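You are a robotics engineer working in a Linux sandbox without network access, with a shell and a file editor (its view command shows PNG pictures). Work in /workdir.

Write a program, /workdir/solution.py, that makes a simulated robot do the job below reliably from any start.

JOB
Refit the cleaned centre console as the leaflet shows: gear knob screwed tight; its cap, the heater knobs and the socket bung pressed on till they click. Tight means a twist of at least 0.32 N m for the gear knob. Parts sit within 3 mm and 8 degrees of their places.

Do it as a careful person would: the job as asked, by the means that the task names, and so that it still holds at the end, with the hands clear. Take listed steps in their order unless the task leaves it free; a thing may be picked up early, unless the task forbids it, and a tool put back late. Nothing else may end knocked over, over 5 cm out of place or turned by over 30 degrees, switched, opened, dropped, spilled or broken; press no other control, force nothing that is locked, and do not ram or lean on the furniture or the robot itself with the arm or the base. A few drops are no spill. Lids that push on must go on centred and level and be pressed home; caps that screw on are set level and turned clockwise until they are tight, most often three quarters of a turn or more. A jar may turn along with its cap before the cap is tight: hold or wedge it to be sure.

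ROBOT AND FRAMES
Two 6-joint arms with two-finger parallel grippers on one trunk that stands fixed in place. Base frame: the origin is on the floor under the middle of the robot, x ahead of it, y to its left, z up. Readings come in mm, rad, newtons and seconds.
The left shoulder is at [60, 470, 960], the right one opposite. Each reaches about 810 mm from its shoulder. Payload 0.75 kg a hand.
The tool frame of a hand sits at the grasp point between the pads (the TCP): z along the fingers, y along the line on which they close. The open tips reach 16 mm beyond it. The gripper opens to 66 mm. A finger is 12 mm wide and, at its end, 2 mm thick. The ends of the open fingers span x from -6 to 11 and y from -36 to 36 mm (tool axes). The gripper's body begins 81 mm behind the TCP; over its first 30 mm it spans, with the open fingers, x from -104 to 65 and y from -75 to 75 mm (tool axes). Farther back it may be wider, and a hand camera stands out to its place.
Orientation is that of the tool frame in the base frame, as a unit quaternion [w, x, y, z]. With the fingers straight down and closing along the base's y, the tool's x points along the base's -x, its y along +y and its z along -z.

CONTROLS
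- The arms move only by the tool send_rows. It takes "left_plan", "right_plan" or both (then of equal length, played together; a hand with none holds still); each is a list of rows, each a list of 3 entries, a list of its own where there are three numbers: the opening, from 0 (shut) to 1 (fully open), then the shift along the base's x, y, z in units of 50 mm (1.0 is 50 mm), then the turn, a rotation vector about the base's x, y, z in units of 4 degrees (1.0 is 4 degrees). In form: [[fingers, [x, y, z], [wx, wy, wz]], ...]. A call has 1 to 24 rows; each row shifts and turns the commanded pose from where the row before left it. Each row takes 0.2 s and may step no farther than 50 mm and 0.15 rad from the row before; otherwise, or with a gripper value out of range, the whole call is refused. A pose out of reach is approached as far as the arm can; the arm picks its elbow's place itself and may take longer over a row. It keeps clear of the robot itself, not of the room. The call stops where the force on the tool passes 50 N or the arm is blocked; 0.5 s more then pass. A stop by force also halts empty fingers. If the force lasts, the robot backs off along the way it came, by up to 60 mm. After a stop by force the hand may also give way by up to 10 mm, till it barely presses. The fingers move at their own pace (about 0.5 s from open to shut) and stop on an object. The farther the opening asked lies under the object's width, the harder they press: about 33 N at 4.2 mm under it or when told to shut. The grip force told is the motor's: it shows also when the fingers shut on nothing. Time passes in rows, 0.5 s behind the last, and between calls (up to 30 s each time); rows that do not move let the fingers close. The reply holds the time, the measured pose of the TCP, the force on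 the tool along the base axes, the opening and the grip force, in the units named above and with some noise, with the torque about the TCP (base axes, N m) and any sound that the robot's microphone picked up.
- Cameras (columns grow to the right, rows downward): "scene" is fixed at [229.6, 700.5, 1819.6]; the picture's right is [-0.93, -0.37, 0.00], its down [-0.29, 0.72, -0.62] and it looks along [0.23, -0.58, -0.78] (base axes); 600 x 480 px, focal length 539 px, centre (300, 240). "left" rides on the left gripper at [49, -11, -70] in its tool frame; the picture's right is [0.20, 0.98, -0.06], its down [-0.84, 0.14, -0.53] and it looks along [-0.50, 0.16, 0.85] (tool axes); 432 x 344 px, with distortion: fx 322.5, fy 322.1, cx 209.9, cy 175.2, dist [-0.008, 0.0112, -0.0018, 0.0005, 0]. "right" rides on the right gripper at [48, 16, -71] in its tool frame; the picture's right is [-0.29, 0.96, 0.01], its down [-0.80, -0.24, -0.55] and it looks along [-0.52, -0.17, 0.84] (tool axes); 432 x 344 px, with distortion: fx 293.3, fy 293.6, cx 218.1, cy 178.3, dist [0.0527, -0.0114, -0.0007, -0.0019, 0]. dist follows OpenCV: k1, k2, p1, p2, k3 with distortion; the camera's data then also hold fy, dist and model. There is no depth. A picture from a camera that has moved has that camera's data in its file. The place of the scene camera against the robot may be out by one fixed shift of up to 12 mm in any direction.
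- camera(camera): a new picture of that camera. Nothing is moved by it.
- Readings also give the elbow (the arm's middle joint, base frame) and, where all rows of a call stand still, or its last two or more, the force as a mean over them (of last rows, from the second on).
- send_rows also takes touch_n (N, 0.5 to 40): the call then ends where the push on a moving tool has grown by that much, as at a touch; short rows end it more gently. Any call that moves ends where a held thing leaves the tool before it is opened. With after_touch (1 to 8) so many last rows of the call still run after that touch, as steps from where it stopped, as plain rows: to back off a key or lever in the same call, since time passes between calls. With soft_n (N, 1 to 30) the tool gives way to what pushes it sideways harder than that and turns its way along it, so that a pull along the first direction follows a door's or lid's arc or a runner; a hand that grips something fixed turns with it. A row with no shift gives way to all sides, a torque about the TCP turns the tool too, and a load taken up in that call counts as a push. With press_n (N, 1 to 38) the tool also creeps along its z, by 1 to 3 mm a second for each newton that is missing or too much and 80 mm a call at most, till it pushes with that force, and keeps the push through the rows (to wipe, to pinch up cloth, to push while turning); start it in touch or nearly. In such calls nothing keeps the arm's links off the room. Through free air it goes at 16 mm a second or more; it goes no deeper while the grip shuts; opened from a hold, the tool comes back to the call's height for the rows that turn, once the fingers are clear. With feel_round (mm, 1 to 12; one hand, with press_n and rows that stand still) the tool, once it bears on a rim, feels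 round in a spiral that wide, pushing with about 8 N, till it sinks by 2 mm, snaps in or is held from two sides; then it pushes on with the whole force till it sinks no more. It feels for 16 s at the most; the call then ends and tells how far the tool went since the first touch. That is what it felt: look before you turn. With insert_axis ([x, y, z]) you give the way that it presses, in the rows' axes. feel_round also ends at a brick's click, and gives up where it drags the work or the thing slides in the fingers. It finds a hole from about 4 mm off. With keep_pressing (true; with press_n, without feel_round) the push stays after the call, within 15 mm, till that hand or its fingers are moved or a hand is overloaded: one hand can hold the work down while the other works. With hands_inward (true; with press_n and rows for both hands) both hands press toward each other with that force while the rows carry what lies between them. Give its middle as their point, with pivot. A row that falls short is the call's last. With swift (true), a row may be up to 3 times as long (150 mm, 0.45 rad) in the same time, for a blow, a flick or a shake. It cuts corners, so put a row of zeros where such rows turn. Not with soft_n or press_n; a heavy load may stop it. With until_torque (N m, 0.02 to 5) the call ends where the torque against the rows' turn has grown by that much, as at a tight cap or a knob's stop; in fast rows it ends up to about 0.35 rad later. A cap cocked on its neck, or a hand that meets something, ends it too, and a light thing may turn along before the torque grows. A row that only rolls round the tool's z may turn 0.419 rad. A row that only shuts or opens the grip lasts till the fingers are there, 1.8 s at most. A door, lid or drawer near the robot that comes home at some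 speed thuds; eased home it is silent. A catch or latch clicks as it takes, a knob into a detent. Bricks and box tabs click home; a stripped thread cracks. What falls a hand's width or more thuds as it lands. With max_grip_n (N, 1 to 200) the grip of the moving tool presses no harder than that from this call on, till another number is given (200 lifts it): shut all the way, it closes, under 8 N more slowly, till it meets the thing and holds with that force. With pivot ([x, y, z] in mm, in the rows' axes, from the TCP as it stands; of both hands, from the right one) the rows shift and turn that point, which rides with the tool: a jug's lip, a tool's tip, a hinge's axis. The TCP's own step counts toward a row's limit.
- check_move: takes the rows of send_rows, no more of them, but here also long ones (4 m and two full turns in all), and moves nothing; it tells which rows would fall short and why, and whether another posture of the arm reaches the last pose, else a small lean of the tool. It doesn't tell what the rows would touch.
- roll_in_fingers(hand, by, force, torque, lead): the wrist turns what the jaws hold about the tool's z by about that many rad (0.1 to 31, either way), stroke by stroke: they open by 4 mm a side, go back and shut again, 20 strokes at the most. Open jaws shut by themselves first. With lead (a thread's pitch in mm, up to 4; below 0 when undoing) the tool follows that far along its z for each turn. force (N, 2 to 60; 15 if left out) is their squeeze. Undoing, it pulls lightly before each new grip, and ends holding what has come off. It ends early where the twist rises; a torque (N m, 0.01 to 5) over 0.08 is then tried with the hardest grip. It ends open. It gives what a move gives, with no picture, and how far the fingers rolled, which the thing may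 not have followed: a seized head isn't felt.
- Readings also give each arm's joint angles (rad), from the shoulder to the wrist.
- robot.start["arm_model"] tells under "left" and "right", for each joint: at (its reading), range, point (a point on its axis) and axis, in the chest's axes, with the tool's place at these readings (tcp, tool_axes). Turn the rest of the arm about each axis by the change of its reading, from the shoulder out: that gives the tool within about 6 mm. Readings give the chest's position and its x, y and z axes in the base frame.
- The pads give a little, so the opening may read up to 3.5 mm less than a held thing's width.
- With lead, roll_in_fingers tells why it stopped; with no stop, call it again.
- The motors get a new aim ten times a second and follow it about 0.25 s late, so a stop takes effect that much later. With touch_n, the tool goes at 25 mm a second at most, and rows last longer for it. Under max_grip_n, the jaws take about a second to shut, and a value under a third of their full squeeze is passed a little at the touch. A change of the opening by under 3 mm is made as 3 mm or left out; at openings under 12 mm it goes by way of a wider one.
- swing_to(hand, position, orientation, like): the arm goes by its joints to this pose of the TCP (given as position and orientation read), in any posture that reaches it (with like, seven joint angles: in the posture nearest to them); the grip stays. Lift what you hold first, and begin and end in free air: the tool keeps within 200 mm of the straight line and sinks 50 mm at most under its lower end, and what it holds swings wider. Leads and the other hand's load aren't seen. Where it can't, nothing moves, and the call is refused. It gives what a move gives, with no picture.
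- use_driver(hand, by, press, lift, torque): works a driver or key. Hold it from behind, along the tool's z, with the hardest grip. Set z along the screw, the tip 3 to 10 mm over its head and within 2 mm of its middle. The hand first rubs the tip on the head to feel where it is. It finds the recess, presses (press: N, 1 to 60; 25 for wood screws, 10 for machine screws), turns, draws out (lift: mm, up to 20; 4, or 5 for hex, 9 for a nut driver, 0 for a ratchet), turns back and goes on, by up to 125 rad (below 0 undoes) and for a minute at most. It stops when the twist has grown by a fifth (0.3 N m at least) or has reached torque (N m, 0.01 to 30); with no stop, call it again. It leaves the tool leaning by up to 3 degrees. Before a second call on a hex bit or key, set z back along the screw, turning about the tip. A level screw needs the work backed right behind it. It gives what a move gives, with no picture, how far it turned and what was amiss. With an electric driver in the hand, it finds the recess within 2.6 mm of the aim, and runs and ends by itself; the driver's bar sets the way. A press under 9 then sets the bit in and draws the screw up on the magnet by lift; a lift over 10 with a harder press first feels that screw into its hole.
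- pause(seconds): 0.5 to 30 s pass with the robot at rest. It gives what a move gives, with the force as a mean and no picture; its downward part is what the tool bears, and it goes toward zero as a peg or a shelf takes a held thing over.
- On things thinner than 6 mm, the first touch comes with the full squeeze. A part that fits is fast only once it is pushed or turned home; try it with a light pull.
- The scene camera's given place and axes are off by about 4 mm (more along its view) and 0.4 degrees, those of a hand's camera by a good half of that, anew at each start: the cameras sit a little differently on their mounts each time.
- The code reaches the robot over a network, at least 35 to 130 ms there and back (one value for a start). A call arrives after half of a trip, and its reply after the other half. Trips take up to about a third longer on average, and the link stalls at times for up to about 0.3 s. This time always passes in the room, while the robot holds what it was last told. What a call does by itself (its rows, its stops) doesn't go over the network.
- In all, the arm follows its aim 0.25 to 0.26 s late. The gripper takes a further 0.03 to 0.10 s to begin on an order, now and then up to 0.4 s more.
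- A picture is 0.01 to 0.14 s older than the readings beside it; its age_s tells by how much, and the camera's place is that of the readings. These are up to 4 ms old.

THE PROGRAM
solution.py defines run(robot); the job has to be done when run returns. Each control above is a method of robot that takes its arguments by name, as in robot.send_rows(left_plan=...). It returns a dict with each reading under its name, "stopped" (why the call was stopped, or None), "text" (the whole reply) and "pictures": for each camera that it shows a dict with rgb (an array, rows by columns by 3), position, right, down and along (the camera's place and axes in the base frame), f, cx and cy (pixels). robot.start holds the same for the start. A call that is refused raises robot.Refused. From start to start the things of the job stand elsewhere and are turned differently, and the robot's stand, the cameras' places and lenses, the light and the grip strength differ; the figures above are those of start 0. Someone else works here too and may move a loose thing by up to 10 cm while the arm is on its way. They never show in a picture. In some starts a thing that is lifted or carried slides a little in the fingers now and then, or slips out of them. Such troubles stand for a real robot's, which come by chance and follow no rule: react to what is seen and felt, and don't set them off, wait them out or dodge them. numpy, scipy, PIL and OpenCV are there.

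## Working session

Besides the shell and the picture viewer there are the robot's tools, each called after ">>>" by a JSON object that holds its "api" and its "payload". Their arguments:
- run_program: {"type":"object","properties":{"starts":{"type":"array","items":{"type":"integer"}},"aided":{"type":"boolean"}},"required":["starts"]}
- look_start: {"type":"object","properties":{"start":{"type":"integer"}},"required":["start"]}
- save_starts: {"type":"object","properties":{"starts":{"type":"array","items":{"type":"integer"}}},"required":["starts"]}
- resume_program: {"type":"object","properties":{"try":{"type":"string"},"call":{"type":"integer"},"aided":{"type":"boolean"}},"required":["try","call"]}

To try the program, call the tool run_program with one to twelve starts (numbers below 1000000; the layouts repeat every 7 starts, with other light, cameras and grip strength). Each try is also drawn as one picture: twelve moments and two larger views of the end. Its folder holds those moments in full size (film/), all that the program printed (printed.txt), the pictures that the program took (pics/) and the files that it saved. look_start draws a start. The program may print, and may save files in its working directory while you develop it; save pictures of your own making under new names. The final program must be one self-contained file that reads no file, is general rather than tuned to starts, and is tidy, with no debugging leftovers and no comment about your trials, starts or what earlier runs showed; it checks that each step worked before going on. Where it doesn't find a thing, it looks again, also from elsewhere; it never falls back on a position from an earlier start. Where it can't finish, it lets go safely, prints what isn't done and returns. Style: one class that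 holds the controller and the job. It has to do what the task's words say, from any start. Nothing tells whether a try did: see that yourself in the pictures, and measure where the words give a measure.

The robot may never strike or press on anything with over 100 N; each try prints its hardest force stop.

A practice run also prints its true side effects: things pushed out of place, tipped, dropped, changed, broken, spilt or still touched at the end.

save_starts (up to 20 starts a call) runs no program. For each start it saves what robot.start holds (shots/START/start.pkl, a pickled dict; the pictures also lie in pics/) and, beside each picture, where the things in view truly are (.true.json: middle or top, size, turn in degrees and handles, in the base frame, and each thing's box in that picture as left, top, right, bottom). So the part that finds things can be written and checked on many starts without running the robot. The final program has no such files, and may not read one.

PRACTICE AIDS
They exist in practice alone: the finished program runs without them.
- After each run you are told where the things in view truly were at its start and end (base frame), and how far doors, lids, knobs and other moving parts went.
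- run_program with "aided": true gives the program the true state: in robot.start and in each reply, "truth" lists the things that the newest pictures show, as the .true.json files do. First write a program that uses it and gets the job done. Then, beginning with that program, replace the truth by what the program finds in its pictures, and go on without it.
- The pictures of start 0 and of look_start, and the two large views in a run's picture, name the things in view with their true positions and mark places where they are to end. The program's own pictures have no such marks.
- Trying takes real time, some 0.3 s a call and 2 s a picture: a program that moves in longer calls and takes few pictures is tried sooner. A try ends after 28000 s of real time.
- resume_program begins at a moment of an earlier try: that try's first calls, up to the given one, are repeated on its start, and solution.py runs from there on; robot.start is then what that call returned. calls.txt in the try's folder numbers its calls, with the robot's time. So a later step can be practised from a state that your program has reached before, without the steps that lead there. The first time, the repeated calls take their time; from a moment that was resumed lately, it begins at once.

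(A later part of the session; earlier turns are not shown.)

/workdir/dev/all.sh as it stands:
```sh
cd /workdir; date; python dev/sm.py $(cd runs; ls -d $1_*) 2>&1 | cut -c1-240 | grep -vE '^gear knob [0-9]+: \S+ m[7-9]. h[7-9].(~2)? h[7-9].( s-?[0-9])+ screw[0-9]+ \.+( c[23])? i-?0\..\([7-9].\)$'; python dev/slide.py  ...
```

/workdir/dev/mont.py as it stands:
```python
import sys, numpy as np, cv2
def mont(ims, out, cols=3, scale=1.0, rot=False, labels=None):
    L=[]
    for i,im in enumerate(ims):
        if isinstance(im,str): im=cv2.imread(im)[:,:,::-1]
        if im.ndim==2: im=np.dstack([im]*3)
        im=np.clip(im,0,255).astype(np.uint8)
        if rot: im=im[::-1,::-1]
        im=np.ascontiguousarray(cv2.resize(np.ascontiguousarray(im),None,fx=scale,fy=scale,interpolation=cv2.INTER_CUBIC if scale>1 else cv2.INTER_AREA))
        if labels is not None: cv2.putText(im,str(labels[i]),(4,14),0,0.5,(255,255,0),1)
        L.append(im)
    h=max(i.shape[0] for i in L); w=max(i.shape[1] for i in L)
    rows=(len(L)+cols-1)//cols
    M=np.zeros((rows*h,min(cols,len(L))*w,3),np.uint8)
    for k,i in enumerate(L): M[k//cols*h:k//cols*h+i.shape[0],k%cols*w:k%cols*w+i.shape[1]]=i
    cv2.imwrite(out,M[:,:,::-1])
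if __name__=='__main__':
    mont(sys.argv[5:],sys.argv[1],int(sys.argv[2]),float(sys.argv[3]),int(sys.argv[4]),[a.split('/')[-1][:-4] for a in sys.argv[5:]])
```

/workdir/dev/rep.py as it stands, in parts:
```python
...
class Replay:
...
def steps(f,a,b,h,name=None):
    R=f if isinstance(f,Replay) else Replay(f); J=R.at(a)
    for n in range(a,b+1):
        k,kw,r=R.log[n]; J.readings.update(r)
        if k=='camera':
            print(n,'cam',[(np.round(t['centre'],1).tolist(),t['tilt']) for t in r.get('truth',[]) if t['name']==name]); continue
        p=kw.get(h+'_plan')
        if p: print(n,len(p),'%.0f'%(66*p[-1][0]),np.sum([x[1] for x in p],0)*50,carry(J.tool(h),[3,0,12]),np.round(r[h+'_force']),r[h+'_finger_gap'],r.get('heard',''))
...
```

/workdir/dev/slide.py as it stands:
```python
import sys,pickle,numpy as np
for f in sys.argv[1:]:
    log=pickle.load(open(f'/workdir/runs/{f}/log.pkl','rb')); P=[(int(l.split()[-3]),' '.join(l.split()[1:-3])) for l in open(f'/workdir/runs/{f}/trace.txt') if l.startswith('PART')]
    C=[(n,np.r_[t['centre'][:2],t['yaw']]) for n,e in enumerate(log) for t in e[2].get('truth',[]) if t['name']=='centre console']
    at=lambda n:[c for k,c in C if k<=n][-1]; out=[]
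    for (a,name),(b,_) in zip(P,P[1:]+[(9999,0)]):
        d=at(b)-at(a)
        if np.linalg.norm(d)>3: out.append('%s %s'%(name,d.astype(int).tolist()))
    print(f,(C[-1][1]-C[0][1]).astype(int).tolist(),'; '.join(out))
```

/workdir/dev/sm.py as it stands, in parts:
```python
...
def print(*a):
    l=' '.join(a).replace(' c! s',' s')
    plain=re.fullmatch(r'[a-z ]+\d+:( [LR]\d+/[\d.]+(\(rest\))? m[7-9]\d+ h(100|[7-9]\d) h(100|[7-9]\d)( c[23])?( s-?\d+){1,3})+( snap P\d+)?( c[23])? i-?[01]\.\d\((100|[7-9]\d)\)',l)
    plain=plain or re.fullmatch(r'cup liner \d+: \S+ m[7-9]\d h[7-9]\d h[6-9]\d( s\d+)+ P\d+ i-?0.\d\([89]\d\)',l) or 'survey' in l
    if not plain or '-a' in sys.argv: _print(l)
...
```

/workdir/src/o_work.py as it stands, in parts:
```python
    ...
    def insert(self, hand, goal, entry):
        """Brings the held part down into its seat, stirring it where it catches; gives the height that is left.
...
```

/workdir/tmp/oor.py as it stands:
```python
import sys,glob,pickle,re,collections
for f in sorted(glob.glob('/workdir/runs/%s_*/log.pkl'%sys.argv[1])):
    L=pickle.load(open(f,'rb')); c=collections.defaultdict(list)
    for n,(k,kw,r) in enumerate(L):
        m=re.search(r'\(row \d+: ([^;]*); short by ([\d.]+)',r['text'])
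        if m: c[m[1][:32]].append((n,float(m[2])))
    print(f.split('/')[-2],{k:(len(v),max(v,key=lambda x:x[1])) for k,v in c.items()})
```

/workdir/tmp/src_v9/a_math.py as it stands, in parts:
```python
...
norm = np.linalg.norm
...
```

>>> {"api": "run_program", "payload": {"starts": [120,126,127,128,129,130,131,132,133,134,135,136], "aided": true}}

```text
start 120: the program ran to its end; ended at 1351 s after 1047 calls; force stops 0; side effects: none; picture: runs/047_start120/film.png
truly, at the start (base frame, mm): centre console middle [504.0, -127.0, 789.0], turned -76.0 degrees; red switch middle [351.0, 226.0, 743.0], turned -100.0 degrees; blue switch middle [277.0, 12.0, 743.0], turned -88.0 degrees; yellow switch middle [360.0, 342.0, 743.0], turned -91.0 degrees; orange switch middle [253.0, 59.0, 743.0], turned -126.0 degrees; green switch middle [316.0, 84.0, 743.0], turned -124.0 degrees; white switch middle [307.0, 281.0, 743.0], turned -97.0 degrees; cup liner middle [373.0, -375.0, 754.0], turned -84.0 degrees; cup liner middle [423.0, -473.0, 754.0], turned -51.0 degrees; coin holder middle [608.0, -530.0, 744.0], turned -64.0 degrees; gear gaiter middle [548.0, -406.0, 757.0], turned -70.0 degrees; gaiter collar middle [599.0, 325.0, 735.0], turned -51.0 degrees; gear knob middle [723.0, -258.0, 753.0], turned -103.0 degrees; knob cap middle [722.0, -393.0, 738.0], turned -93.0 degrees; heater knob middle [429.0, 133.0, 740.0], turned -87.0 degrees; heater knob middle [446.0, 207.0, 740.0], turned -114.0 degrees
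truly, at the end (base frame, mm): centre console middle [504.0, -127.0, 789.0], turned -76.0 degrees; red switch middle [438.0, -30.0, 774.0], turned -77.0 degrees; yellow switch middle [519.0, -11.0, 774.0], turned -77.0 degrees; orange switch middle [474.0, -177.0, 774.0], turned -76.0 degrees; green switch middle [514.0, -167.0, 774.0], turned -76.0 degrees; white switch middle [554.0, -158.0, 774.0], turned -76.0 degrees; cup liner middle [565.0, -219.0, 763.0], turned -84.0 degrees; cup liner middle [493.0, -237.0, 763.0], turned -21.0 degrees; coin holder middle [544.0, -289.0, 773.0], turned -77.0 degrees; gear gaiter middle [497.0, -94.0, 795.0], turned -76.0 degrees; gaiter collar middle [496.0, -94.0, 827.0], turned -5.0 degrees; gear knob middle [496.0, -94.0, 854.0], turned 39.0 degrees; knob cap middle [496.0, -94.0, 879.0], turned -63.0 degrees; heater knob middle [418.0, 22.0, 785.0], turned -87.0 degrees
real 1610s

start 126: the program ran to its end; ended at 1547 s after 1258 calls; force stops 0; side effects: none; picture: runs/047_start126/film.png
truly, at the start (base frame, mm): centre console middle [547.0, -70.0, 805.0], turned -80.0 degrees; red switch middle [545.0, 271.0, 755.0], turned -105.0 degrees; blue switch middle [446.0, 196.0, 755.0], turned -82.0 degrees; yellow switch middle [451.0, 373.0, 755.0], turned -102.0 degrees; orange switch middle [515.0, 212.0, 755.0], turned -132.0 degrees; green switch middle [519.0, 332.0, 755.0], turned -91.0 degrees; white switch middle [487.0, 259.0, 755.0], turned -85.0 degrees; cup liner middle [488.0, -359.0, 767.0], turned -78.0 degrees; cup liner middle [411.0, -478.0, 767.0], turned -82.0 degrees; coin holder middle [538.0, -497.0, 757.0], turned -74.0 degrees; gear gaiter middle [605.0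, -371.0, 771.0], turned -100.0 degrees; gaiter collar middle [746.0, 319.0, 747.0], turned -89.0 degrees; gear knob middle [731.0, -341.0, 766.0], turned -93.0 degrees; knob cap middle [705.0, -502.0, 749.0], turned -100.0 degrees; heater knob middle [642.0, 216.0, 752.0], turned -97.0 degrees; heater knob middle [620.0, 314.0, 752.0], turned -83.0 degrees
truly, at the end (base frame, mm): centre console middle [548.0, -69.0, 805.0], turned -80.0 degrees; red switch middle [483.0, 42.0, 789.0], turned -80.0 degrees; blue switch middle [528.0, 49.0, 789.0], turned -80.0 degrees; yellow switch middle [573.0, 57.0, 789.0], turned -80.0 degrees; orange switch middle [511.0, -121.0, 789.0], turned -80.0 degrees; green switch middle [556.0, -114.0, 789.0], turned -80.0 degrees; white switch middle [600.0, -106.0, 789.0], turned -80.0 degrees; cup liner middle [608.0, -174.0, 777.0], turned 12.0 degrees; cup liner middle [526.0, -188.0, 777.0], turned -51.0 degrees; coin holder middle [580.0, -249.0, 788.0], turned -80.0 degrees; gear gaiter middle [542.0, -32.0, 813.0], turned -80.0 degrees; gaiter collar middle [542.0, -33.0, 847.0], turned -118.0 degrees; gear knob middle [541.0, -32.0, 877.0], turned -174.0 degrees; knob cap middle [541.0, -32.0, 904.0], turned -39.0 degrees; heater knob middle [570.0, 118.0, 801.0], turned -69.0 degrees; heater knob middle [464.0, 100.0, 801.0], turned -68.0 degrees
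real 1822s

start 127: the program ran to its end; ended at 1376 s after 1061 calls; force stops 0; side effects: none; picture: runs/047_start127/film.png
truly, at the start (base frame, mm): centre console middle [504.0, -127.0, 789.0], turned -76.0 degrees; red switch middle [351.0, 226.0, 743.0], turned -100.0 degrees; blue switch middle [277.0, 12.0, 743.0], turned -88.0 degrees; yellow switch middle [360.0, 342.0, 743.0], turned -91.0 degrees; orange switch middle [253.0, 59.0, 743.0], turned -126.0 degrees; green switch middle [316.0, 84.0, 743.0], turned -124.0 degrees; white switch middle [307.0, 281.0, 743.0], turned -97.0 degrees; cup liner middle [373.0, -375.0, 754.0], turned -84.0 degrees; cup liner middle [423.0, -473.0, 754.0], turned -51.0 degrees; coin holder middle [608.0, -531.0, 744.0], turned -64.0 degrees; gear gaiter middle [548.0, -406.0, 757.0], turned -70.0 degrees; gaiter collar middle [599.0, 325.0, 735.0], turned -51.0 degrees; gear knob middle [723.0, -258.0, 753.0], turned -103.0 degrees; knob cap middle [722.0, -393.0, 738.0], turned -93.0 degrees; heater knob middle [429.0, 133.0, 740.0], turned -87.0 degrees; heater knob middle [446.0, 207.0, 740.0], turned -114.0 degrees
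truly, at the end (base frame, mm): centre console middle [504.0, -127.0, 789.0], turned -76.0 degrees; red switch middle [438.0, -30.0, 774.0], turned -77.0 degrees; blue switch middle [478.0, -20.0, 774.0], turned -76.0 degrees; yellow switch middle [518.0, -11.0, 774.0], turned -76.0 degrees; orange switch middle [474.0, -177.0, 774.0], turned -76.0 degrees; green switch middle [514.0, -167.0, 774.0], turned -77.0 degrees; white switch middle [554.0, -157.0, 774.0], turned -76.0 degrees; cup liner middle [493.0, -236.0, 763.0], turned -70.0 degrees; cup liner middle [565.0, -219.0, 764.0], turned -21.0 degrees; coin holder middle [544.0, -289.0, 773.0], turned -76.0 degrees; gear gaiter middle [496.0, -93.0, 795.0], turned -77.0 degrees; gaiter collar middle [496.0, -94.0, 827.0], turned -3.0 degrees; gear knob middle [496.0, -94.0, 854.0], turned 41.0 degrees; knob cap middle [496.0, -94.0, 879.0], turned -62.0 degrees; heater knob middle [513.0, 45.0, 785.0], turned -119.0 degrees; heater knob middle [417.0, 22.0, 785.0], turned -129.0 degrees
real 1620s

start 128: the program ran to its end; ended at 1418 s after 1157 calls; force stops 0; side effects: none; picture: runs/047_start128/film.png
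truly, at the start (base frame, mm): centre console middle [584.0, -61.0, 803.0], turned -88.0 degrees; red switch middle [415.0, 225.0, 755.0], turned -100.0 degrees; blue switch middle [364.0, 31.0, 755.0], turned -50.0 degrees; white switch middle [478.0, 332.0, 755.0], turned -52.0 degrees; orange switch middle [317.0, 90.0, 755.0], turned -109.0 degrees; yellow switch middle [420.0, 319.0, 755.0], turned -87.0 degrees; green switch middle [309.0, 242.0, 755.0], turned -79.0 degrees; cup liner middle [477.0, -387.0, 766.0], turned -85.0 degrees; cup liner middle [543.0, -533.0, 766.0], turned -80.0 degrees; coin holder middle [662.0, -495.0, 756.0], turned -74.0 degrees; gear gaiter middle [602.0, -405.0, 769.0], turned -73.0 degrees; gaiter collar middle [681.0, 296.0, 746.0], turned -103.0 degrees; gear knob middle [743.0, -304.0, 765.0], turned -68.0 degrees; knob cap middle [673.0, -346.0, 749.0], turned -90.0 degrees; heater knob middle [557.0, 239.0, 751.0], turned -44.0 degrees; heater knob middle [475.0, 240.0, 751.0], turned -80.0 degrees
truly, at the end (base frame, mm): centre console middle [587.0, -61.0, 803.0], turned -88.0 degrees; red switch middle [539.0, 55.0, 787.0], turned -88.0 degrees; blue switch middle [583.0, 57.0, 787.0], turned -88.0 degrees; white switch middle [627.0, 59.0, 787.0], turned -88.0 degrees; orange switch middle [545.0, -107.0, 787.0], turned -88.0 degrees; yellow switch middle [589.0, -105.0, 787.0], turned -88.0 degrees; green switch middle [633.0, -104.0, 787.0], turned -88.0 degrees; cup liner middle [551.0, -174.0, 776.0], turned -70.0 degrees; cup liner middle [631.0, -170.0, 776.0], turned 25.0 degrees; coin holder middle [594.0, -240.0, 786.0], turned -88.0 degrees; gear gaiter middle [587.0, -24.0, 811.0], turned -88.0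 degrees; gaiter collar middle [586.0, -24.0, 844.0], turned -89.0 degrees; gear knob middle [586.0, -24.0, 874.0], turned -173.0 degrees; knob cap middle [586.0, -24.0, 901.0], turned -106.0 degrees; heater knob middle [634.0, 118.0, 799.0], turned 15.0 degrees; heater knob middle [528.0, 115.0, 799.0], turned -96.0 degrees
real 1687s

start 129: the program ran to its end; ended at 1737 s after 1373 calls; force stops 0; side effects: none; picture: runs/047_start129/film.png
truly, at the start (base frame, mm): centre console middle [522.0, -181.0, 791.0], turned -97.0 degrees; red switch middle [495.0, 214.0, 748.0], turned -105.0 degrees; blue switch middle [420.0, 96.0, 748.0], turned -105.0 degrees; green switch middle [418.0, 150.0, 748.0], turned -90.0 degrees; orange switch middle [513.0, 100.0, 748.0], turned -92.0 degrees; yellow switch middle [481.0, 318.0, 748.0], turned -94.0 degrees; white switch middle [617.0, 313.0, 748.0], turned -129.0 degrees; cup liner middle [369.0, -329.0, 758.0], turned -71.0 degrees; cup liner middle [361.0, -419.0, 758.0], turned -81.0 degrees; coin holder middle [512.0, -556.0, 749.0], turned -101.0 degrees; gear gaiter middle [470.0, -457.0, 761.0], turned -87.0 degrees; gaiter collar middle [740.0, 256.0, 740.0], turned -99.0 degrees; gear knob middle [625.0, -442.0, 757.0], turned -112.0 degrees; knob cap middle [726.0, -423.0, 742.0], turned -79.0 degrees; heater knob middle [550.0, 194.0, 745.0], turned -93.0 degrees; heater knob middle [550.0, 248.0, 745.0], turned -77.0 degrees
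truly, at the end (base frame, mm): centre console middle [514.0, -180.0, 791.0], turned -100.0 degrees; red switch middle [492.0, -69.0, 777.0], turned -100.0 degrees; blue switch middle [531.0, -75.0, 777.0], turned -100.0 degrees; green switch middle [570.0, -82.0, 777.0], turned -100.0 degrees; orange switch middle [468.0, -212.0, 777.0], turned -100.0 degrees; yellow switch middle [507.0, -219.0, 777.0], turned -100.0 degrees; white switch middle [546.0, -226.0, 777.0], turned -100.0 degrees; cup liner middle [462.0, -272.0, 767.0], turned -73.0 degrees; cup liner middle [533.0, -284.0, 767.0], turned -69.0 degrees; coin holder middle [487.0, -339.0, 776.0], turned -100.0 degrees; gear gaiter middle [519.0, -147.0, 798.0], turned -100.0 degrees; gaiter collar middle [519.0, -147.0, 828.0], turned -102.0 degrees; gear knob middle [519.0, -147.0, 855.0], turned 148.0 degrees; knob cap middle [519.0, -147.0, 878.0], turned -37.0 degrees; heater knob middle [587.0, -31.0, 788.0], turned -155.0 degrees; heater knob middle [493.0, -15.0, 788.0], turned -170.0 degrees
real 1851s

start 130: the program ran to its end; ended at 939 s after 596 calls; force stops 0; side effects: none; picture: runs/047_start130/film.png
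truly, at the start (base frame, mm): centre console middle [521.0, -13.0, 800.0], turned -101.0 degrees; red switch middle [483.0, 301.0, 755.0], turned -80.0 degrees; blue switch middle [365.0, 231.0, 755.0], turned -118.0 degrees; green switch middle [384.0, 312.0, 755.0], turned -123.0 degrees; orange switch middle [415.0, 217.0, 755.0], turned -96.0 degrees; white switch middle [503.0, 344.0, 755.0], turned -81.0 degrees; yellow switch middle [414.0, 414.0, 755.0], turned -79.0 degrees; cup liner middle [493.0, -314.0, 766.0], turned -74.0 degrees; cup liner middle [506.0, -438.0, 766.0], turned -46.0 degrees; coin holder middle [619.0, -435.0, 756.0], turned -90.0 degrees; gear gaiter middle [587.0, -311.0, 769.0], turned -81.0 degrees; gaiter collar middle [647.0, 392.0, 747.0], turned -94.0 degrees; gear knob middle [686.0, -283.0, 765.0], turned -115.0 degrees; knob cap middle [675.0, -363.0, 750.0], turned -101.0 degrees; heater knob middle [678.0, 161.0, 752.0], turned -48.0 degrees; heater knob middle [586.0, 262.0, 752.0], turned -66.0 degrees
truly, at the end (base frame, mm): centre console middle [521.0, -13.0, 800.0], turned -101.0 degrees; red switch middle [502.0, 101.0, 785.0], turned -101.0 degrees; blue switch middle [542.0, 93.0, 785.0], turned -101.0 degrees; green switch middle [582.0, 86.0, 785.0], turned -100.0 degrees; orange switch middle [474.0, -46.0, 785.0], turned -101.0 degrees; white switch middle [514.0, -53.0, 785.0], turned -101.0 degrees; yellow switch middle [554.0, -60.0, 785.0], turned -101.0 degrees; cup liner middle [506.0, -438.0, 766.0], turned -46.0 degrees; coin holder middle [619.0, -435.0, 756.0], turned -90.0 degrees; gear gaiter middle [587.0, -311.0, 769.0], turned -81.0 degrees; gaiter collar middle [647.0, 392.0, 747.0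], turned -94.0 degrees; gear knob middle [686.0, -283.0, 765.0], turned -115.0 degrees; knob cap middle [675.0, -363.0, 750.0], turned -101.0 degrees; heater knob middle [678.0, 161.0, 752.0], turned -48.0 degrees; heater knob middle [586.0, 262.0, 752.0], turned -66.0 degrees; socket bung middle [824.0, 234.0, 757.0], turned -105.0 degrees
Stopped because the socket bung was not found. Not fitted: socket bung, heater knob, heater knob, cup liner, cup liner, coin holder, gaiter, collar, gear knob, knob cap.
real 782s

start 131: the program ran to its end; ended at 1566 s after 1181 calls; force stops 0; side effects: none; picture: runs/047_start131/film.png
truly, at the start (base frame, mm): centre console middle [497.0, -20.0, 805.0], turned -91.0 degrees; red switch middle [423.0, 317.0, 761.0], turned -93.0 degrees; blue switch middle [360.0, 195.0, 761.0], turned -85.0 degrees; green switch middle [377.0, 373.0, 761.0], turned -73.0 degrees; orange switch middle [449.0, 256.0, 761.0], turned -83.0 degrees; white switch middle [461.0, 412.0, 761.0], turned -102.0 degrees; yellow switch middle [384.0, 453.0, 761.0], turned -110.0 degrees; cup liner middle [435.0, -297.0, 771.0], turned -97.0 degrees; cup liner middle [437.0, -403.0, 771.0], turned -79.0 degrees; coin holder middle [589.0, -416.0, 762.0], turned -103.0 degrees; gear gaiter middle [558.0, -323.0, 774.0], turned -76.0 degrees; gaiter collar middle [619.0, 451.0, 753.0], turned -57.0 degrees; gear knob middle [665.0, -291.0, 770.0], turned -88.0 degrees; knob cap middle [733.0, -366.0, 755.0], turned -99.0 degrees; heater knob middle [541.0, 326.0, 758.0], turned -88.0 degrees; heater knob middle [541.0, 407.0, 758.0], turned -66.0 degrees
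truly, at the end (base frame, mm): centre console middle [497.0, -21.0, 805.0], turned -91.0 degrees; red switch middle [458.0, 88.0, 791.0], turned -91.0 degrees; blue switch middle [498.0, 87.0, 791.0], turned -91.0 degrees; green switch middle [539.0, 87.0, 791.0], turned -91.0 degrees; orange switch middle [455.0, -60.0, 791.0], turned -91.0 degrees; white switch middle [496.0, -62.0, 791.0], turned -91.0 degrees; yellow switch middle [537.0, -62.0, 791.0], turned -91.0 degrees; cup liner middle [533.0, -123.0, 780.0], turned -81.0 degrees; cup liner middle [459.0, -122.0, 780.0], turned -49.0 degrees; coin holder middle [495.0, -185.0, 790.0], turned -91.0 degrees; gear gaiter middle [497.0, 14.0, 812.0], turned -91.0 degrees; gaiter collar middle [497.0, 13.0, 843.0], turned -148.0 degrees; gear knob middle [498.0, 13.0, 870.0], turned -119.0 degrees; knob cap middle [498.0, 13.0, 895.0], turned -68.0 degrees; heater knob middle [548.0, 141.0, 802.0], turned -103.0 degrees; heater knob middle [451.0, 143.0, 802.0], turned -96.0 degrees
real 1722s

start 132: the program ran to its end; ended at 1425 s after 1133 calls; force stops 0; side effects: none; picture: runs/047_start132/film.png
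truly, at the start (base frame, mm): centre console middle [533.0, -30.0, 785.0], turned -69.0 degrees; red switch middle [468.0, 206.0, 742.0], turned -73.0 degrees; blue switch middle [380.0, 196.0, 742.0], turned -72.0 degrees; green switch middle [403.0, 279.0, 742.0], turned -90.0 degrees; orange switch middle [320.0, 217.0, 742.0], turned -73.0 degrees; white switch middle [280.0, 336.0, 742.0], turned -113.0 degrees; yellow switch middle [332.0, 343.0, 742.0], turned -44.0 degrees; cup liner middle [410.0, -238.0, 753.0], turned -56.0 degrees; cup liner middle [479.0, -333.0, 753.0], turned -49.0 degrees; coin holder middle [572.0, -411.0, 743.0], turned -46.0 degrees; gear gaiter middle [572.0, -288.0, 755.0], turned -58.0 degrees; gaiter collar middle [668.0, 382.0, 735.0], turned -70.0 degrees; gear knob middle [675.0, -252.0, 752.0], turned -99.0 degrees; knob cap middle [744.0, -391.0, 737.0], turned -107.0 degrees; heater knob middle [523.0, 309.0, 740.0], turned -83.0 degrees; heater knob middle [570.0, 346.0, 740.0], turned -102.0 degrees
truly, at the end (base frame, mm): centre console middle [538.0, -28.0, 785.0], turned -69.0 degrees; red switch middle [464.0, 56.0, 771.0], turned -69.0 degrees; blue switch middle [501.0, 70.0, 771.0], turned -69.0 degrees; green switch middle [537.0, 84.0, 771.0], turned -69.0 degrees; orange switch middle [516.0, -78.0, 771.0], turned -69.0 degrees; white switch middle [553.0, -64.0, 771.0], turned -69.0 degrees; yellow switch middle [589.0, -50.0, 771.0], turned -69.0 degrees; cup liner middle [540.0, -132.0, 761.0], turned -56.0 degrees; cup liner middle [607.0, -106.0, 761.0], turned -110.0 degrees; coin holder middle [596.0, -175.0, 770.0], turned -69.0 degrees; gear gaiter middle [527.0, 3.0, 792.0], turned -69.0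 degrees; gaiter collar middle [526.0, 3.0, 822.0], turned -70.0 degrees; gear knob middle [527.0, 3.0, 848.0], turned 66.0 degrees; knob cap middle [527.0, 3.0, 871.0], turned -74.0 degrees; heater knob middle [526.0, 135.0, 782.0], turned -98.0 degrees; heater knob middle [438.0, 102.0, 782.0], turned -117.0 degrees
real 1726s

start 133: the program ran to its end; ended at 1693 s after 1261 calls; force stops 0; side effects: none; picture: runs/047_start133/film.png
truly, at the start (base frame, mm): centre console middle [547.0, -69.0, 805.0], turned -80.0 degrees; red switch middle [545.0, 271.0, 755.0], turned -105.0 degrees; blue switch middle [446.0, 196.0, 755.0], turned -82.0 degrees; yellow switch middle [451.0, 373.0, 755.0], turned -102.0 degrees; orange switch middle [515.0, 212.0, 755.0], turned -132.0 degrees; green switch middle [519.0, 332.0, 755.0], turned -91.0 degrees; white switch middle [487.0, 259.0, 755.0], turned -85.0 degrees; cup liner middle [488.0, -359.0, 767.0], turned -78.0 degrees; cup liner middle [411.0, -478.0, 767.0], turned -82.0 degrees; coin holder middle [539.0, -497.0, 757.0], turned -74.0 degrees; gear gaiter middle [605.0, -371.0, 771.0], turned -100.0 degrees; gaiter collar middle [746.0, 319.0, 747.0], turned -89.0 degrees; gear knob middle [731.0, -341.0, 766.0], turned -93.0 degrees; knob cap middle [705.0, -502.0, 749.0], turned -100.0 degrees; heater knob middle [642.0, 216.0, 752.0], turned -97.0 degrees; heater knob middle [620.0, 314.0, 752.0], turned -83.0 degrees
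truly, at the end (base frame, mm): centre console middle [549.0, -69.0, 805.0], turned -80.0 degrees; red switch middle [485.0, 42.0, 789.0], turned -80.0 degrees; blue switch middle [529.0, 50.0, 789.0], turned -80.0 degrees; yellow switch middle [573.0, 58.0, 789.0], turned -80.0 degrees; orange switch middle [513.0, -121.0, 789.0], turned -80.0 degrees; green switch middle [557.0, -113.0, 789.0], turned -80.0 degrees; white switch middle [602.0, -105.0, 789.0], turned -80.0 degrees; cup liner middle [609.0, -173.0, 777.0], turned -40.0 degrees; cup liner middle [528.0, -187.0, 777.0], turned -52.0 degrees; coin holder middle [581.0, -249.0, 788.0], turned -80.0 degrees; gear gaiter middle [544.0, -31.0, 813.0], turned -80.0 degrees; gaiter collar middle [543.0, -32.0, 847.0], turned -119.0 degrees; gear knob middle [543.0, -32.0, 877.0], turned 146.0 degrees; knob cap middle [543.0, -32.0, 904.0], turned -41.0 degrees; heater knob middle [466.0, 101.0, 801.0], turned -127.0 degrees; heater knob middle [572.0, 119.0, 801.0], turned -98.0 degrees
real 1919s

start 134: the program ran to its end; ended at 1444 s after 1134 calls; force stops 0; side effects: none; picture: runs/047_start134/film.png
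truly, at the start (base frame, mm): centre console middle [504.0, -127.0, 789.0], turned -76.0 degrees; red switch middle [351.0, 226.0, 743.0], turned -100.0 degrees; blue switch middle [277.0, 12.0, 743.0], turned -88.0 degrees; yellow switch middle [360.0, 342.0, 743.0], turned -91.0 degrees; orange switch middle [253.0, 59.0, 743.0], turned -126.0 degrees; green switch middle [316.0, 84.0, 743.0], turned -124.0 degrees; white switch middle [307.0, 281.0, 743.0], turned -97.0 degrees; cup liner middle [373.0, -375.0, 754.0], turned -84.0 degrees; cup liner middle [423.0, -473.0, 754.0], turned -51.0 degrees; coin holder middle [608.0, -531.0, 744.0], turned -64.0 degrees; gear gaiter middle [548.0, -406.0, 757.0], turned -70.0 degrees; gaiter collar middle [599.0, 325.0, 735.0], turned -51.0 degrees; gear knob middle [723.0, -258.0, 753.0], turned -103.0 degrees; knob cap middle [722.0, -393.0, 738.0], turned -93.0 degrees; heater knob middle [429.0, 133.0, 740.0], turned -87.0 degrees; heater knob middle [446.0, 207.0, 740.0], turned -114.0 degrees
truly, at the end (base frame, mm): centre console middle [504.0, -127.0, 789.0], turned -76.0 degrees; yellow switch middle [519.0, -11.0, 774.0], turned -76.0 degrees; orange switch middle [474.0, -177.0, 774.0], turned -76.0 degrees; green switch middle [514.0, -167.0, 774.0], turned -76.0 degrees; white switch middle [554.0, -157.0, 774.0], turned -76.0 degrees; cup liner middle [492.0, -237.0, 763.0], turned -70.0 degrees; cup liner middle [565.0, -219.0, 763.0], turned -19.0 degrees; coin holder middle [545.0, -290.0, 773.0], turned -76.0 degrees; gear gaiter middle [497.0, -93.0, 795.0], turned -76.0 degrees; gaiter collar middle [496.0, -94.0, 827.0], turned 0.0 degrees; gear knob middle [496.0, -94.0, 854.0], turned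 43.0 degrees; knob cap middle [496.0, -94.0, 879.0], turned -63.0 degrees
real 1709s

start 135: the program ran to its end; ended at 1483 s after 1171 calls; force stops 0; side effects: none; picture: runs/047_start135/film.png
truly, at the start (base frame, mm): centre console middle [584.0, -61.0, 803.0], turned -88.0 degrees; red switch middle [415.0, 225.0, 755.0], turned -100.0 degrees; blue switch middle [364.0, 31.0, 755.0], turned -50.0 degrees; white switch middle [478.0, 332.0, 755.0], turned -52.0 degrees; orange switch middle [317.0, 90.0, 755.0], turned -109.0 degrees; yellow switch middle [420.0, 319.0, 755.0], turned -87.0 degrees; green switch middle [309.0, 242.0, 755.0], turned -79.0 degrees; cup liner middle [477.0, -387.0, 766.0], turned -85.0 degrees; cup liner middle [543.0, -533.0, 766.0], turned -80.0 degrees; coin holder middle [662.0, -495.0, 756.0], turned -74.0 degrees; gear gaiter middle [602.0, -405.0, 769.0], turned -73.0 degrees; gaiter collar middle [681.0, 296.0, 746.0], turned -103.0 degrees; gear knob middle [743.0, -304.0, 765.0], turned -68.0 degrees; knob cap middle [673.0, -346.0, 749.0], turned -90.0 degrees; heater knob middle [557.0, 239.0, 751.0], turned -44.0 degrees; heater knob middle [475.0, 240.0, 751.0], turned -80.0 degrees
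truly, at the end (base frame, mm): centre console middle [587.0, -60.0, 803.0], turned -87.0 degrees; red switch middle [537.0, 56.0, 787.0], turned -87.0 degrees; blue switch middle [581.0, 58.0, 787.0], turned -87.0 degrees; orange switch middle [545.0, -106.0, 787.0], turned -87.0 degrees; yellow switch middle [589.0, -104.0, 787.0], turned -87.0 degrees; green switch middle [633.0, -101.0, 787.0], turned -87.0 degrees; cup liner middle [553.0, -172.0, 776.0], turned -69.0 degrees; cup liner middle [633.0, -168.0, 776.0], turned 26.0 degrees; coin holder middle [597.0, -238.0, 786.0], turned -87.0 degrees; gear gaiter middle [586.0, -23.0, 811.0], turned -87.0 degrees; gaiter collar middle [585.0, -23.0, 844.0], turned -91.0 degrees; gear knob middle [585.0, -23.0, 874.0], turned -175.0 degrees; knob cap middle [585.0, -23.0, 901.0], turned -104.0 degrees; heater knob middle [525.0, 115.0, 799.0], turned -56.0 degrees; heater knob middle [631.0, 120.0, 799.0], turned 10.0 degrees; socket bung middle [578.0, 118.0, 788.0], turned -102.0 degrees
real 1790s

start 136: the program ran to its end; ended at 1688 s after 1259 calls; force stops 0; side effects: none; picture: runs/047_start136/film.png
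truly, at the start (base frame, mm): centre console middle [522.0, -181.0, 791.0], turned -97.0 degrees; red switch middle [495.0, 214.0, 748.0], turned -105.0 degrees; blue switch middle [420.0, 96.0, 748.0], turned -105.0 degrees; green switch middle [418.0, 150.0, 748.0], turned -90.0 degrees; orange switch middle [513.0, 101.0, 748.0], turned -92.0 degrees; yellow switch middle [481.0, 318.0, 748.0], turned -94.0 degrees; white switch middle [617.0, 313.0, 748.0], turned -129.0 degrees; cup liner middle [369.0, -329.0, 758.0], turned -71.0 degrees; cup liner middle [361.0, -418.0, 758.0], turned -81.0 degrees; coin holder middle [512.0, -556.0, 749.0], turned -101.0 degrees; gear gaiter middle [470.0, -457.0, 761.0], turned -87.0 degrees; gaiter collar middle [740.0, 256.0, 740.0], turned -99.0 degrees; gear knob middle [625.0, -442.0, 757.0], turned -112.0 degrees; knob cap middle [726.0, -423.0, 742.0], turned -79.0 degrees; heater knob middle [550.0, 194.0, 745.0], turned -93.0 degrees; heater knob middle [550.0, 248.0, 745.0], turned -77.0 degrees
truly, at the end (base frame, mm): centre console middle [521.0, -180.0, 791.0], turned -97.0 degrees; red switch middle [495.0, -70.0, 777.0], turned -97.0 degrees; blue switch middle [534.0, -75.0, 777.0], turned -97.0 degrees; green switch middle [573.0, -79.0, 777.0], turned -97.0 degrees; orange switch middle [477.0, -215.0, 777.0], turned -97.0 degrees; yellow switch middle [517.0, -220.0, 777.0], turned -97.0 degrees; white switch middle [556.0, -225.0, 777.0], turned -97.0 degrees; cup liner middle [474.0, -275.0, 768.0], turned -71.0 degrees; cup liner middle [546.0, -283.0, 767.0], turned -66.0 degrees; coin holder middle [502.0, -340.0, 776.0], turned -97.0 degrees; gear gaiter middle [525.0, -147.0, 798.0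], turned -97.0 degrees; gaiter collar middle [525.0, -147.0, 828.0], turned -98.0 degrees; gear knob middle [525.0, -147.0, 855.0], turned 157.0 degrees; knob cap middle [525.0, -147.0, 878.0], turned -33.0 degrees; heater knob middle [493.0, -17.0, 788.0], turned -152.0 degrees; heater knob middle [587.0, -28.0, 788.0], turned -135.0 degrees
real 1809s
```

```bash
cd /workdir; bash dev/all.sh 047; echo; python tmp/oor.py 047 | grep -v '{}'
```

```text
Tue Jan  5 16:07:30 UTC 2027
== 047_start120
yellow switch 83: L28/3.2 m87 h98 h89 s18 s16 h83 creep!122 s12 s-0 i0.3(99)
white switch 204: L0/0.5(rest) m89 h93 h93 s0 R8/1.2 m97 R12/2.0 m93 h99 h87~3 s12 s1 i0.3(100)
coin holder 547: R4/1.0 m98 h88 h88~3 s3 h86 s3 h82 s3 P41 i0.6(96)
knob cap 1016: R28/3.4 m85 h84 h71 snap s1 P13 i0.6(93)
== 047_start126
white switch 181: L0/0.2(rest) m86 h97 h97 s1 R24/2.1 m96 h93 h91~4 s1 i0.8(100)
green switch 248: L0/0.3(rest) m07!251 SEARCH251 L0/0.3(rest) m90 h98 h96~3 s0 R16/1.4 m94 h98 h89 s13 s0 i0.3(93)
socket bung 403: L40/3.2(rest) m90 h81 h87~3 creep!424 s1 L8/0.9 m87 h91 h87 s6 snap P19 i-0.3(95)
heater knob 477: L16/1.5 m96 L20/2.2 m95 h93 h93~3/t4 s15 s12 s10 s3 snap P18 i0.5(95)
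heater knob 539: L4/0.8 m95 L8/0.9 m94 h93 h89 s1 snap P18 i-0.0(94)
gaiter 712: R28/1.8 m88 h81 h84 s42 s6 h66~4/t4 s5 s0 i0.1(78)
== 047_start127
orange switch 301: R4/2.1 m31!303 SEARCH303 R0/1.2 m86 h99 h89 s0 i-1.9(98)
cup liner 468: R4/1.6 m95 h89 h78 s36 h79 s33 P23 i0.1(94)
collar 641: L40/5.3 m77 h72 h81~3 s25 h73 creep!680 s24 s1 i0.3(70)
gear knob 698: R40/3.4 m86 h62 h82 s-0 screw728 ..................... i-0.1(84)
== 047_start128
white switch 78: L44/5.3 m83 h92 h91 s20 s15 s8 s2 P29 i1.0(99)
blue switch 133: L32/3.3 m85 h02!144 L32/3.3 m03!150 SEARCH150 L36/5.3 m90 h98 h92 s12 s1 i0.6(97)
green switch 224: L0/0.3(rest) m93 h95 h94 s-0 R32/3.1 m95 h97 h95~4 s11 s9 s1 i0.6(97)
coin holder 606: R8/1.2 m89 h89 h89 creep!630 s-1 i0.4(91)
== 047_start129
green switch 91: L0/0.2(rest) m86 L0/0.3(rest) m95 h98 h91 s-1 R28/2.7 m95 h95 h86 s1 i0.4(97)
white switch 331: L4/0.3(rest) m95 L4/0.7(rest) m95 L0/0.8(rest) m97 h95 h97 s-0 R4/1.1 m90 R0/1.4 m89 R0/1.9 m90 h99 h85 s12 s1 i0.1(100)
coin holder 868: R0/1.0 m98 R0/3.0 m99 h92 h95 s0 i0.3(97)
== 047_start130
blue switch 113: L12/1.9 m92 h99 h91 s12 s10 h88 s16 s11 s0 i-0.3(97)
yellow switch 200: L0/0.2(rest) m96 h99 h99 s-0 R28/2.5 m97 h98 h99 s17 h99 s0 i0.1(100)
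orange switch 365: L32/4.3 m97 h99 h86~4 creep!387 s-0 i-0.4(99)
socket bung 401: L50/5.5(rest) m73 L54/18.3(rest) m47!405 SEARCH405
== 047_start131
blue switch 118: L4/1.4 m80 L4/1.9 m68 h98~2 h95 s1 i0.2(91)
white switch 282: L0/0.3(rest) m89 h94 h94 s2 R12/1.4 m95 h96 h94 s13 s2 P32 i1.2(99)
socket bung 438: L16/1.4 m89 h88 h91 creep!458 s10 s5 snap P23 i-0.5(97)
heater knob 522: L0/0.7 m94 h97 h91 snap s0 P14 i0.1(94)
coin holder 634: R0/1.0 m99 R4/2.5 m99 creep!656 R0/3.0 m99 R4/4.5 m99 creep!681 R0/5.0 m99 R4/6.5 m99 creep!707 R0/7.0 m99 h82 h84 s0 i0.4(99)
== 047_start132
yellow switch 188: L0/0.3(rest) m93 h99 h99~3 creep!216 s1 R28/2.6 m93 h98 h81 s12 s0 i0.4(100)
white switch 271: L0/0.5(rest) m90 h99 h97 s1 R16/1.7 m91 h99 h88 s10 h86 s0 i1.3(100)
orange switch 366: L0/0.2(rest) m92 L0/0.4(rest) m94 h99 h99 s0 R8/1.4 m95 h99 h88 s-0 i0.4(99)
== 047_start133
yellow switch 87: L32/3.2 m97 h99 h97 s16 h98 s16 s15 h91 s14 s6 s0 i0.3(97)
blue switch 159: L20/2.7 m23!161 SEARCH161 L24/3.0 m91 h89 h89 s18 s14 s0 i0.2(97)
cup liner 652: R16/2.5 m92 R16/2.5 m93 h86 h82 s-0 i0.2(91)
cup liner 701: R0/1.3 m88 h92 h69 s-0 i-0.0(92)
knob cap 1218: R28/3.3 m95 h74 h69 s2 snap P14 i0.7(89)
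== 047_start134
white switch 201: L0/0.5(rest) m89 h96 h94 s0 R8/1.2 m85 h92 h94 s18 s15 s12 s0 i0.8(99)
orange switch 319: R8/2.1 m88 R0/2.2 m89 R0/3.3 m88 h92 h80~4 s0 i0.1(99)
heater knob 422: L12/1.4 m95 h97 h96 s11 s1 P31 i0.6(94) s4 snap P25 i0.2(95)
heater knob 501: L4/1.0 m93 h97 h84~3 s9 s1 snap P26 i0.1(94)
cup liner 593: R0/1.3 m86 h88 h53 s32 P12 i-0.3(86)
coin holder 634: R4/1.0 m99 R4/3.0 m99 h91 h95 s15 s7 h67~5/t9 s3 h96~3 s-0 i0.6(98)
gear knob 796: R40/3.5 m88 h26 h77 s-0 screw821 ..................... i-0.5(82)
== 047_start135
blue switch 112: L32/3.3 m95 h98 h89 creep!135 s12 s0 i0.1(94)
green switch 185: L0/0.3(rest) m84 h99 h99 s-1 R32/3.1 m89 h93~2 h90 s13 s1 c4 i0.1(98)
orange switch 329: R16/2.0 m97 h99 h92~4 s0 i-0.1(99)
cup liner 528: R4/1.5 m95 h87 h67 s38 h69 s0 i0.0(95)
gaiter 620: R36/2.7 m88 h84 h77 s6 h81~5 s11 s9 s0 i0.1(85)
collar 676: L44/5.9 m85 h85 h78~3 s28 s27 h79 s26 h68~3/t6 creep!731 s24 P7 i-0.4(80)
knob cap 1134: R32/5.6 m86 h78 h73~2 s2 snap P1 i0.7(94)
== 047_start136
green switch 76: L0/0.3(rest) m95 h97 h97 s-1 R28/2.8 m84 h99 h87 s11 s2 P4 i0.3(95)
red switch 227: L0/0.3(rest) m98 L0/0.3(rest) m97 h100 h99 s-1 R12/1.5 m95 R8/2.2 m98 h100 h89 s0 i0.2(92)
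yellow switch 403: L0/0.4(rest) m98 h98 h98 s2 R4/1.0 m87 R0/1.8 m94 h99 h87 s13 s0 i-0.1(99)
socket bung 562: L32/4.1 m81 h85 h92 s3 snap s-1 P11 i0.1(97)
heater knob 600: L0/0.7(rest) m96 h98 h97 creep!620 s-1 R32/4.0 m94 h85 h76 s10 s4 snap P17 i0.2(83)
cup liner 765: R0/1.3 m74 h80~3 h69 s29 P10 i0.5(91)
knob cap 1228: R28/3.4 m90 h75 h72 snap s1 P11 i0.4(92)
047_start129 [-8, 1, -3] gear knob [-14, 1, -2]
120: 4 0 89 ; 126: 4 0 76 ; 127: 4 0 79 ; 128: 4 0 83 ; 129: 4 0 94 ; 130: 0 0 ; 131: 4 0 90 ; 132: 4 0 91 ; 133: 4 0 108 ; 134: 4 0 89 ; 135: 4 0 81 ; 136: 4 0 79 ; 
```

```bash
cd /workdir; grep -A14 'PART socket' runs/047_start130/trace.txt | cut -c1-220; grep 'socket bung False' runs/047_start130/trace.txt; grep -A34 'PART coin' runs/047_start131/trace.txt | cut -c1-200; python - <<'E'
import sys; sys.path.insert(0,'dev')
from rep import *
np.set_printoptions(precision=1,suppress=True,linewidth=200)
R=Replay('047_start130'); last=None
for n,(k,kw,r) in enumerate(R.log):
    for t in r.get('truth',[]):
        if t['name']=='socket bung' and (last is None or norm(np.array(t['centre'])-last)>1): last=np.array(t['centre']); print(n,t['centre'],t['tilt'])
R=Replay('047_start131'); steps(R,634,660,'right','coin holder')
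E
```

```text
PART socket bung 401 clock 532.8
  route 401 left lean 50 cost 5.5 entry 0.0 [410.   20.  743.7] 2.2s
    measure 403 True [-10.2  19.2   3.3  -0.   -0.1  -0. ] 0.73 0.52 0.47 seen 1.00 TRUE-est [35.9 10.2 -2. ] tilt 0
  route 403 left lean 54 cost 18.3 entry 0.0 [410.   60.  743.7] 2.9s
    measure 405 False [0. 0. 0. 0. 0. 0.] 0.47 0.40 0.44 seen 1.00 TRUE-est [50.9 14.3 -2. ] tilt 0
  SEARCH 405 [776.1 225.4 746.1]
    cand 1 socket bung 1659 0.38 0.31
    cand 5 socket bung 2819 0.36 0.36
    cand 29 socket bung 22676 0.58@[492 112 827]/172 0.56@[564  98 823]/162 0.56@[531 103 819]/173
    cand 26 socket bung 22653 0.58@[461 -36 818]/170 0.55@[461 -22 809]/88 0.54@[532 105 805]/99
    cand 27 socket bung 22591 0.53@[489 113 803]/103 0.53@[491 114 802]/110 0.52@[489 117 811]/80
   socket bung False [755.4 218.9 742.9] -100 [57 26 19]
PART coin holder 634 clock 835.4
  route 634 right lean 0 cost 1.0 entry 15.5 [ 492.6 -188.8  777.1] 0.1s
    measure 636 True [-1.  -2.6 -1.1 -0.   0.  -0.1] 0.99 0.61 0.99 seen 0.50 TRUE-est [ 2.6 -0.2  1.7] tilt 0
    creep 644 True 7 -3.0 [-2.6 -0.6 -0. ]
  route 646 right lean 4 cost 2.5 entry 15.5 [ 492.6 -188.8  777.1] 0.1s
    measure 649 True [-0.2  1.4 -0.2  0.   0.  -0. ] 0.99 0.66 0.99 seen 0.47 TRUE-est [ 1.2 -0.1  1.8] tilt 0
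    creep 656 False 6 4.3 [ 1.1  0.3 -0.1]
  route 658 right lean 0 cost 3.0 entry 15.5 [ 492.6 -188.8  777.1] 0.1s
    measure 661 True [ 0.1 -1.3 -0.3 -0.   0.   0. ] 0.99 0.99 0.62 seen 0.50 TRUE-est [ 2.5 -0.3  2.1] tilt 0
    creep 669 True 7 -2.2 [ 0.4 -0.2 -0. ]
  route 671 right lean 4 cost 4.5 entry 15.5 [ 492.6 -188.8  777.1] 0.3s
    measure 674 True [-0.3  1.3  0.1 -0.   0.  -0. ] 0.99 0.66 0.99 seen 0.47 TRUE-est [ 1.1 -0.3  2. ] tilt 0
    creep 681 False 6 5.2 [ 0.8  1.3 -0. ]
  route 683 right lean 0 cost 5.0 entry 15.5 [ 492.6 -188.8  777.1] 0.3s
    measure 686 True [ 0.5 -1.3 -0.1 -0.   0.  -0. ] 0.99 0.99 0.64 seen 0.50 TRUE-est [ 2.5 -0.1  2.1] tilt 0
    creep 695 True 8 -2.1 [-0.5  0.1  0. ]
  route 697 right lean 4 cost 6.5 entry 15.5 [ 492.6 -188.8  777.1] 1.2s
    measure 700 True [-0.3  1.4  0.2 -0.   0.  -0. ] 0.99 0.66 0.99 seen 0.47 TRUE-est [ 1.1 -0.   1.8] tilt 0
    creep 707 False 6 4.2 [-0.3 -0.   0. ]
  route 709 right lean 0 cost 7.0 entry 15.5 [ 492.6 -188.8  777.1] 1.4s
    measure 712 True [ 0.2 -1.4 -0.1 -0.   0.   0. ] 0.99 0.99 0.64 seen 0.50 TRUE-est [ 2.5 -0.2  1.9] tilt 0
    creep 721 True 8 -1.2 [ 0.2 -0.2 -0. ]
    hold 724 True [ 0.1  0.   0.   0.  -0.3 -0.2] 0.81 0.82 0.62 seen 0.40 gap 31.5/32.0 TRUE-est [ 2.5 -0.6  1.8] tilt 0
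    hold 727 True [ 0.  -0.  -0.  -0.  -0.1 -0.1] 0.84 0.84 0.84 seen 0.41 gap 31.5/32.0 TRUE-est [ 1.4 -0.1 -0.4] tilt 0
    console 727 False [0. 0. 0.] sup 0.69 n 18 
    console 731 True [-0.   0.1 -0. ] sup 0.78 n 152 
    creep 737 True 5 0.2 [0.5 0.3 0. ]
    sink 745 8 left 0.1 [0.2 0.6] [-3. -1. 13.]
    insert 745 left 0.1
    console 751 True [ 0. -0.  0.] sup 0.88 n 84 
    inspect 751 0.4 [-0.4  0.5  0.4] lean 0 0.99 0.99 0.99 0.99 0.99 0.99 seen 0.67 TRUE-est [1.4 0.5 0.1] tilt 0
PART gaiter 751 clock 1005.9
  route 751 right lean 28 cost 1.7 entry 43.5 [496.8  10.2 787.2] 0.1s
    measure 753 True [-2.5 -0.5 -2.4  0.1  0.6 -0.1] 0.87 0.87 0.88 0.68 0.67 0.37 seen 0.59 TRUE-est [ 1.9 -0.6  1.6] tilt 0
    creep 762 True 8 -0.9 [0.4 0.3 0.2]
3 [748.0, 216.0, 757.0] 0
402 [799.0, 227.0, 757.0] 1
403 [809.0, 230.0, 757.0] 0
404 [824.0, 234.0, 757.0] 0
634 cam [([589.0, -416.0, 762.0], 0)]
635 15 66 [ 129.3 -293.2  -40.6] [ 574.4 -416.9  819.5] [3. 1. 3.] 66.0 
636 cam [([589.0, -416.0, 762.0], 0)]
637 3 46 [ 14.7  -3.2 -20.9] [ 583.1 -419.1  793.4] [-14.  -0.   2.] 45.9 
638 1 46 [ 0.5 -0.6 -6. ] [ 584.8 -419.9  788.3] [-10.  -0.   2.] 45.9 
639 1 46 [-0.5 -0.1 -6. ] [ 585.9 -419.7  784.5] [-4.  0.  3.] 45.9 
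640 1 46 [-1.2 -0.2 -6.1] [ 586.3 -420.6  778.8] [-4. -0.  2.] 45.9 
641 1 46 [-1.4  0.3 -5.7] [ 585.3 -420.3  773.4] [-2.  1.  3.] 45.9 
642 1 46 [-0.8  0.2 -2.4] [ 583.4 -420.4  770.7] [3. 0. 2.] 45.9 
643 1 46 [ 0.3  0.2 -1.5] [ 582.3 -420.6  767.4] [-8.  0.  2.] 45.9 
644 1 46 [1.  0.3 0.1] [ 581.4 -420.7  766.4] [-15.  -1.   2.] 45.9 
645 5 46 [ 2.8 -0.9 55.1] [ 581.1 -422.4  805. ] [ 0.  0. -6.] 45.9 
646 4 66 [-15.5   8.4   4. ] [ 571.3 -419.8  815.4] [16. -0. -4.] 66.0 
647 24 66 [15.  -6.5 -7.8] [ 586.6 -423.6  816.8] [-9.  0.  1.] 66.0 
648 18 66 [ 8.7 -1.2  1.2] [ 598.3 -423.   817.4] [-17.  -0.   0.] 66.0 
649 cam [([589.0, -416.0, 762.0], 0)]
650 3 46 [-11.3   7.4 -13.9] [ 586.1 -420.7  794.2] [18.  0. -4.] 45.9 
651 1 46 [ 0.1  0.2 -6. ] [ 587.8 -420.5  793.8] [ 9.  0. -1.] 45.9 
652 1 46 [-0.9  0.1 -6. ] [ 588.6 -420.4  791.5] [8. 2. 0.] 45.9 
653 1 46 [-1.5  0.  -6. ] [ 587.6 -420.4  787.6] [8. 0. 1.] 45.9 
654 1 46 [-1.   0.1 -6. ] [ 587.  -420.7  784.4] [-2.  0.  2.] 45.9 
655 1 46 [-0.8  0.3 -6. ] [ 586.4 -420.3  780.1] [ 2. -0.  3.] 45.9 
656 1 46 [-0.4  0.1 -6. ] [ 586.8 -420.   773.8] [ 1. -0.  3.] 45.9 
657 5 46 [ 9.6 -6.4 59.8] [ 588.4 -421.2  812.7] [ 1. -0. -5.] 45.9 
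658 4 66 [ 9.  -1.8 -5.7] [ 601.1 -422.3  821. ] [-16.  -1.   1.] 66.0 
659 24 66 [-12.5   6.3   7.1] [ 586.4 -424.4  818.8] [13. -0. -3.] 66.0 
660 18 66 [-10.4   1.3  -2.6] [ 574.  -419.7  818.7] [17.  0. -3.] 66.0 
```

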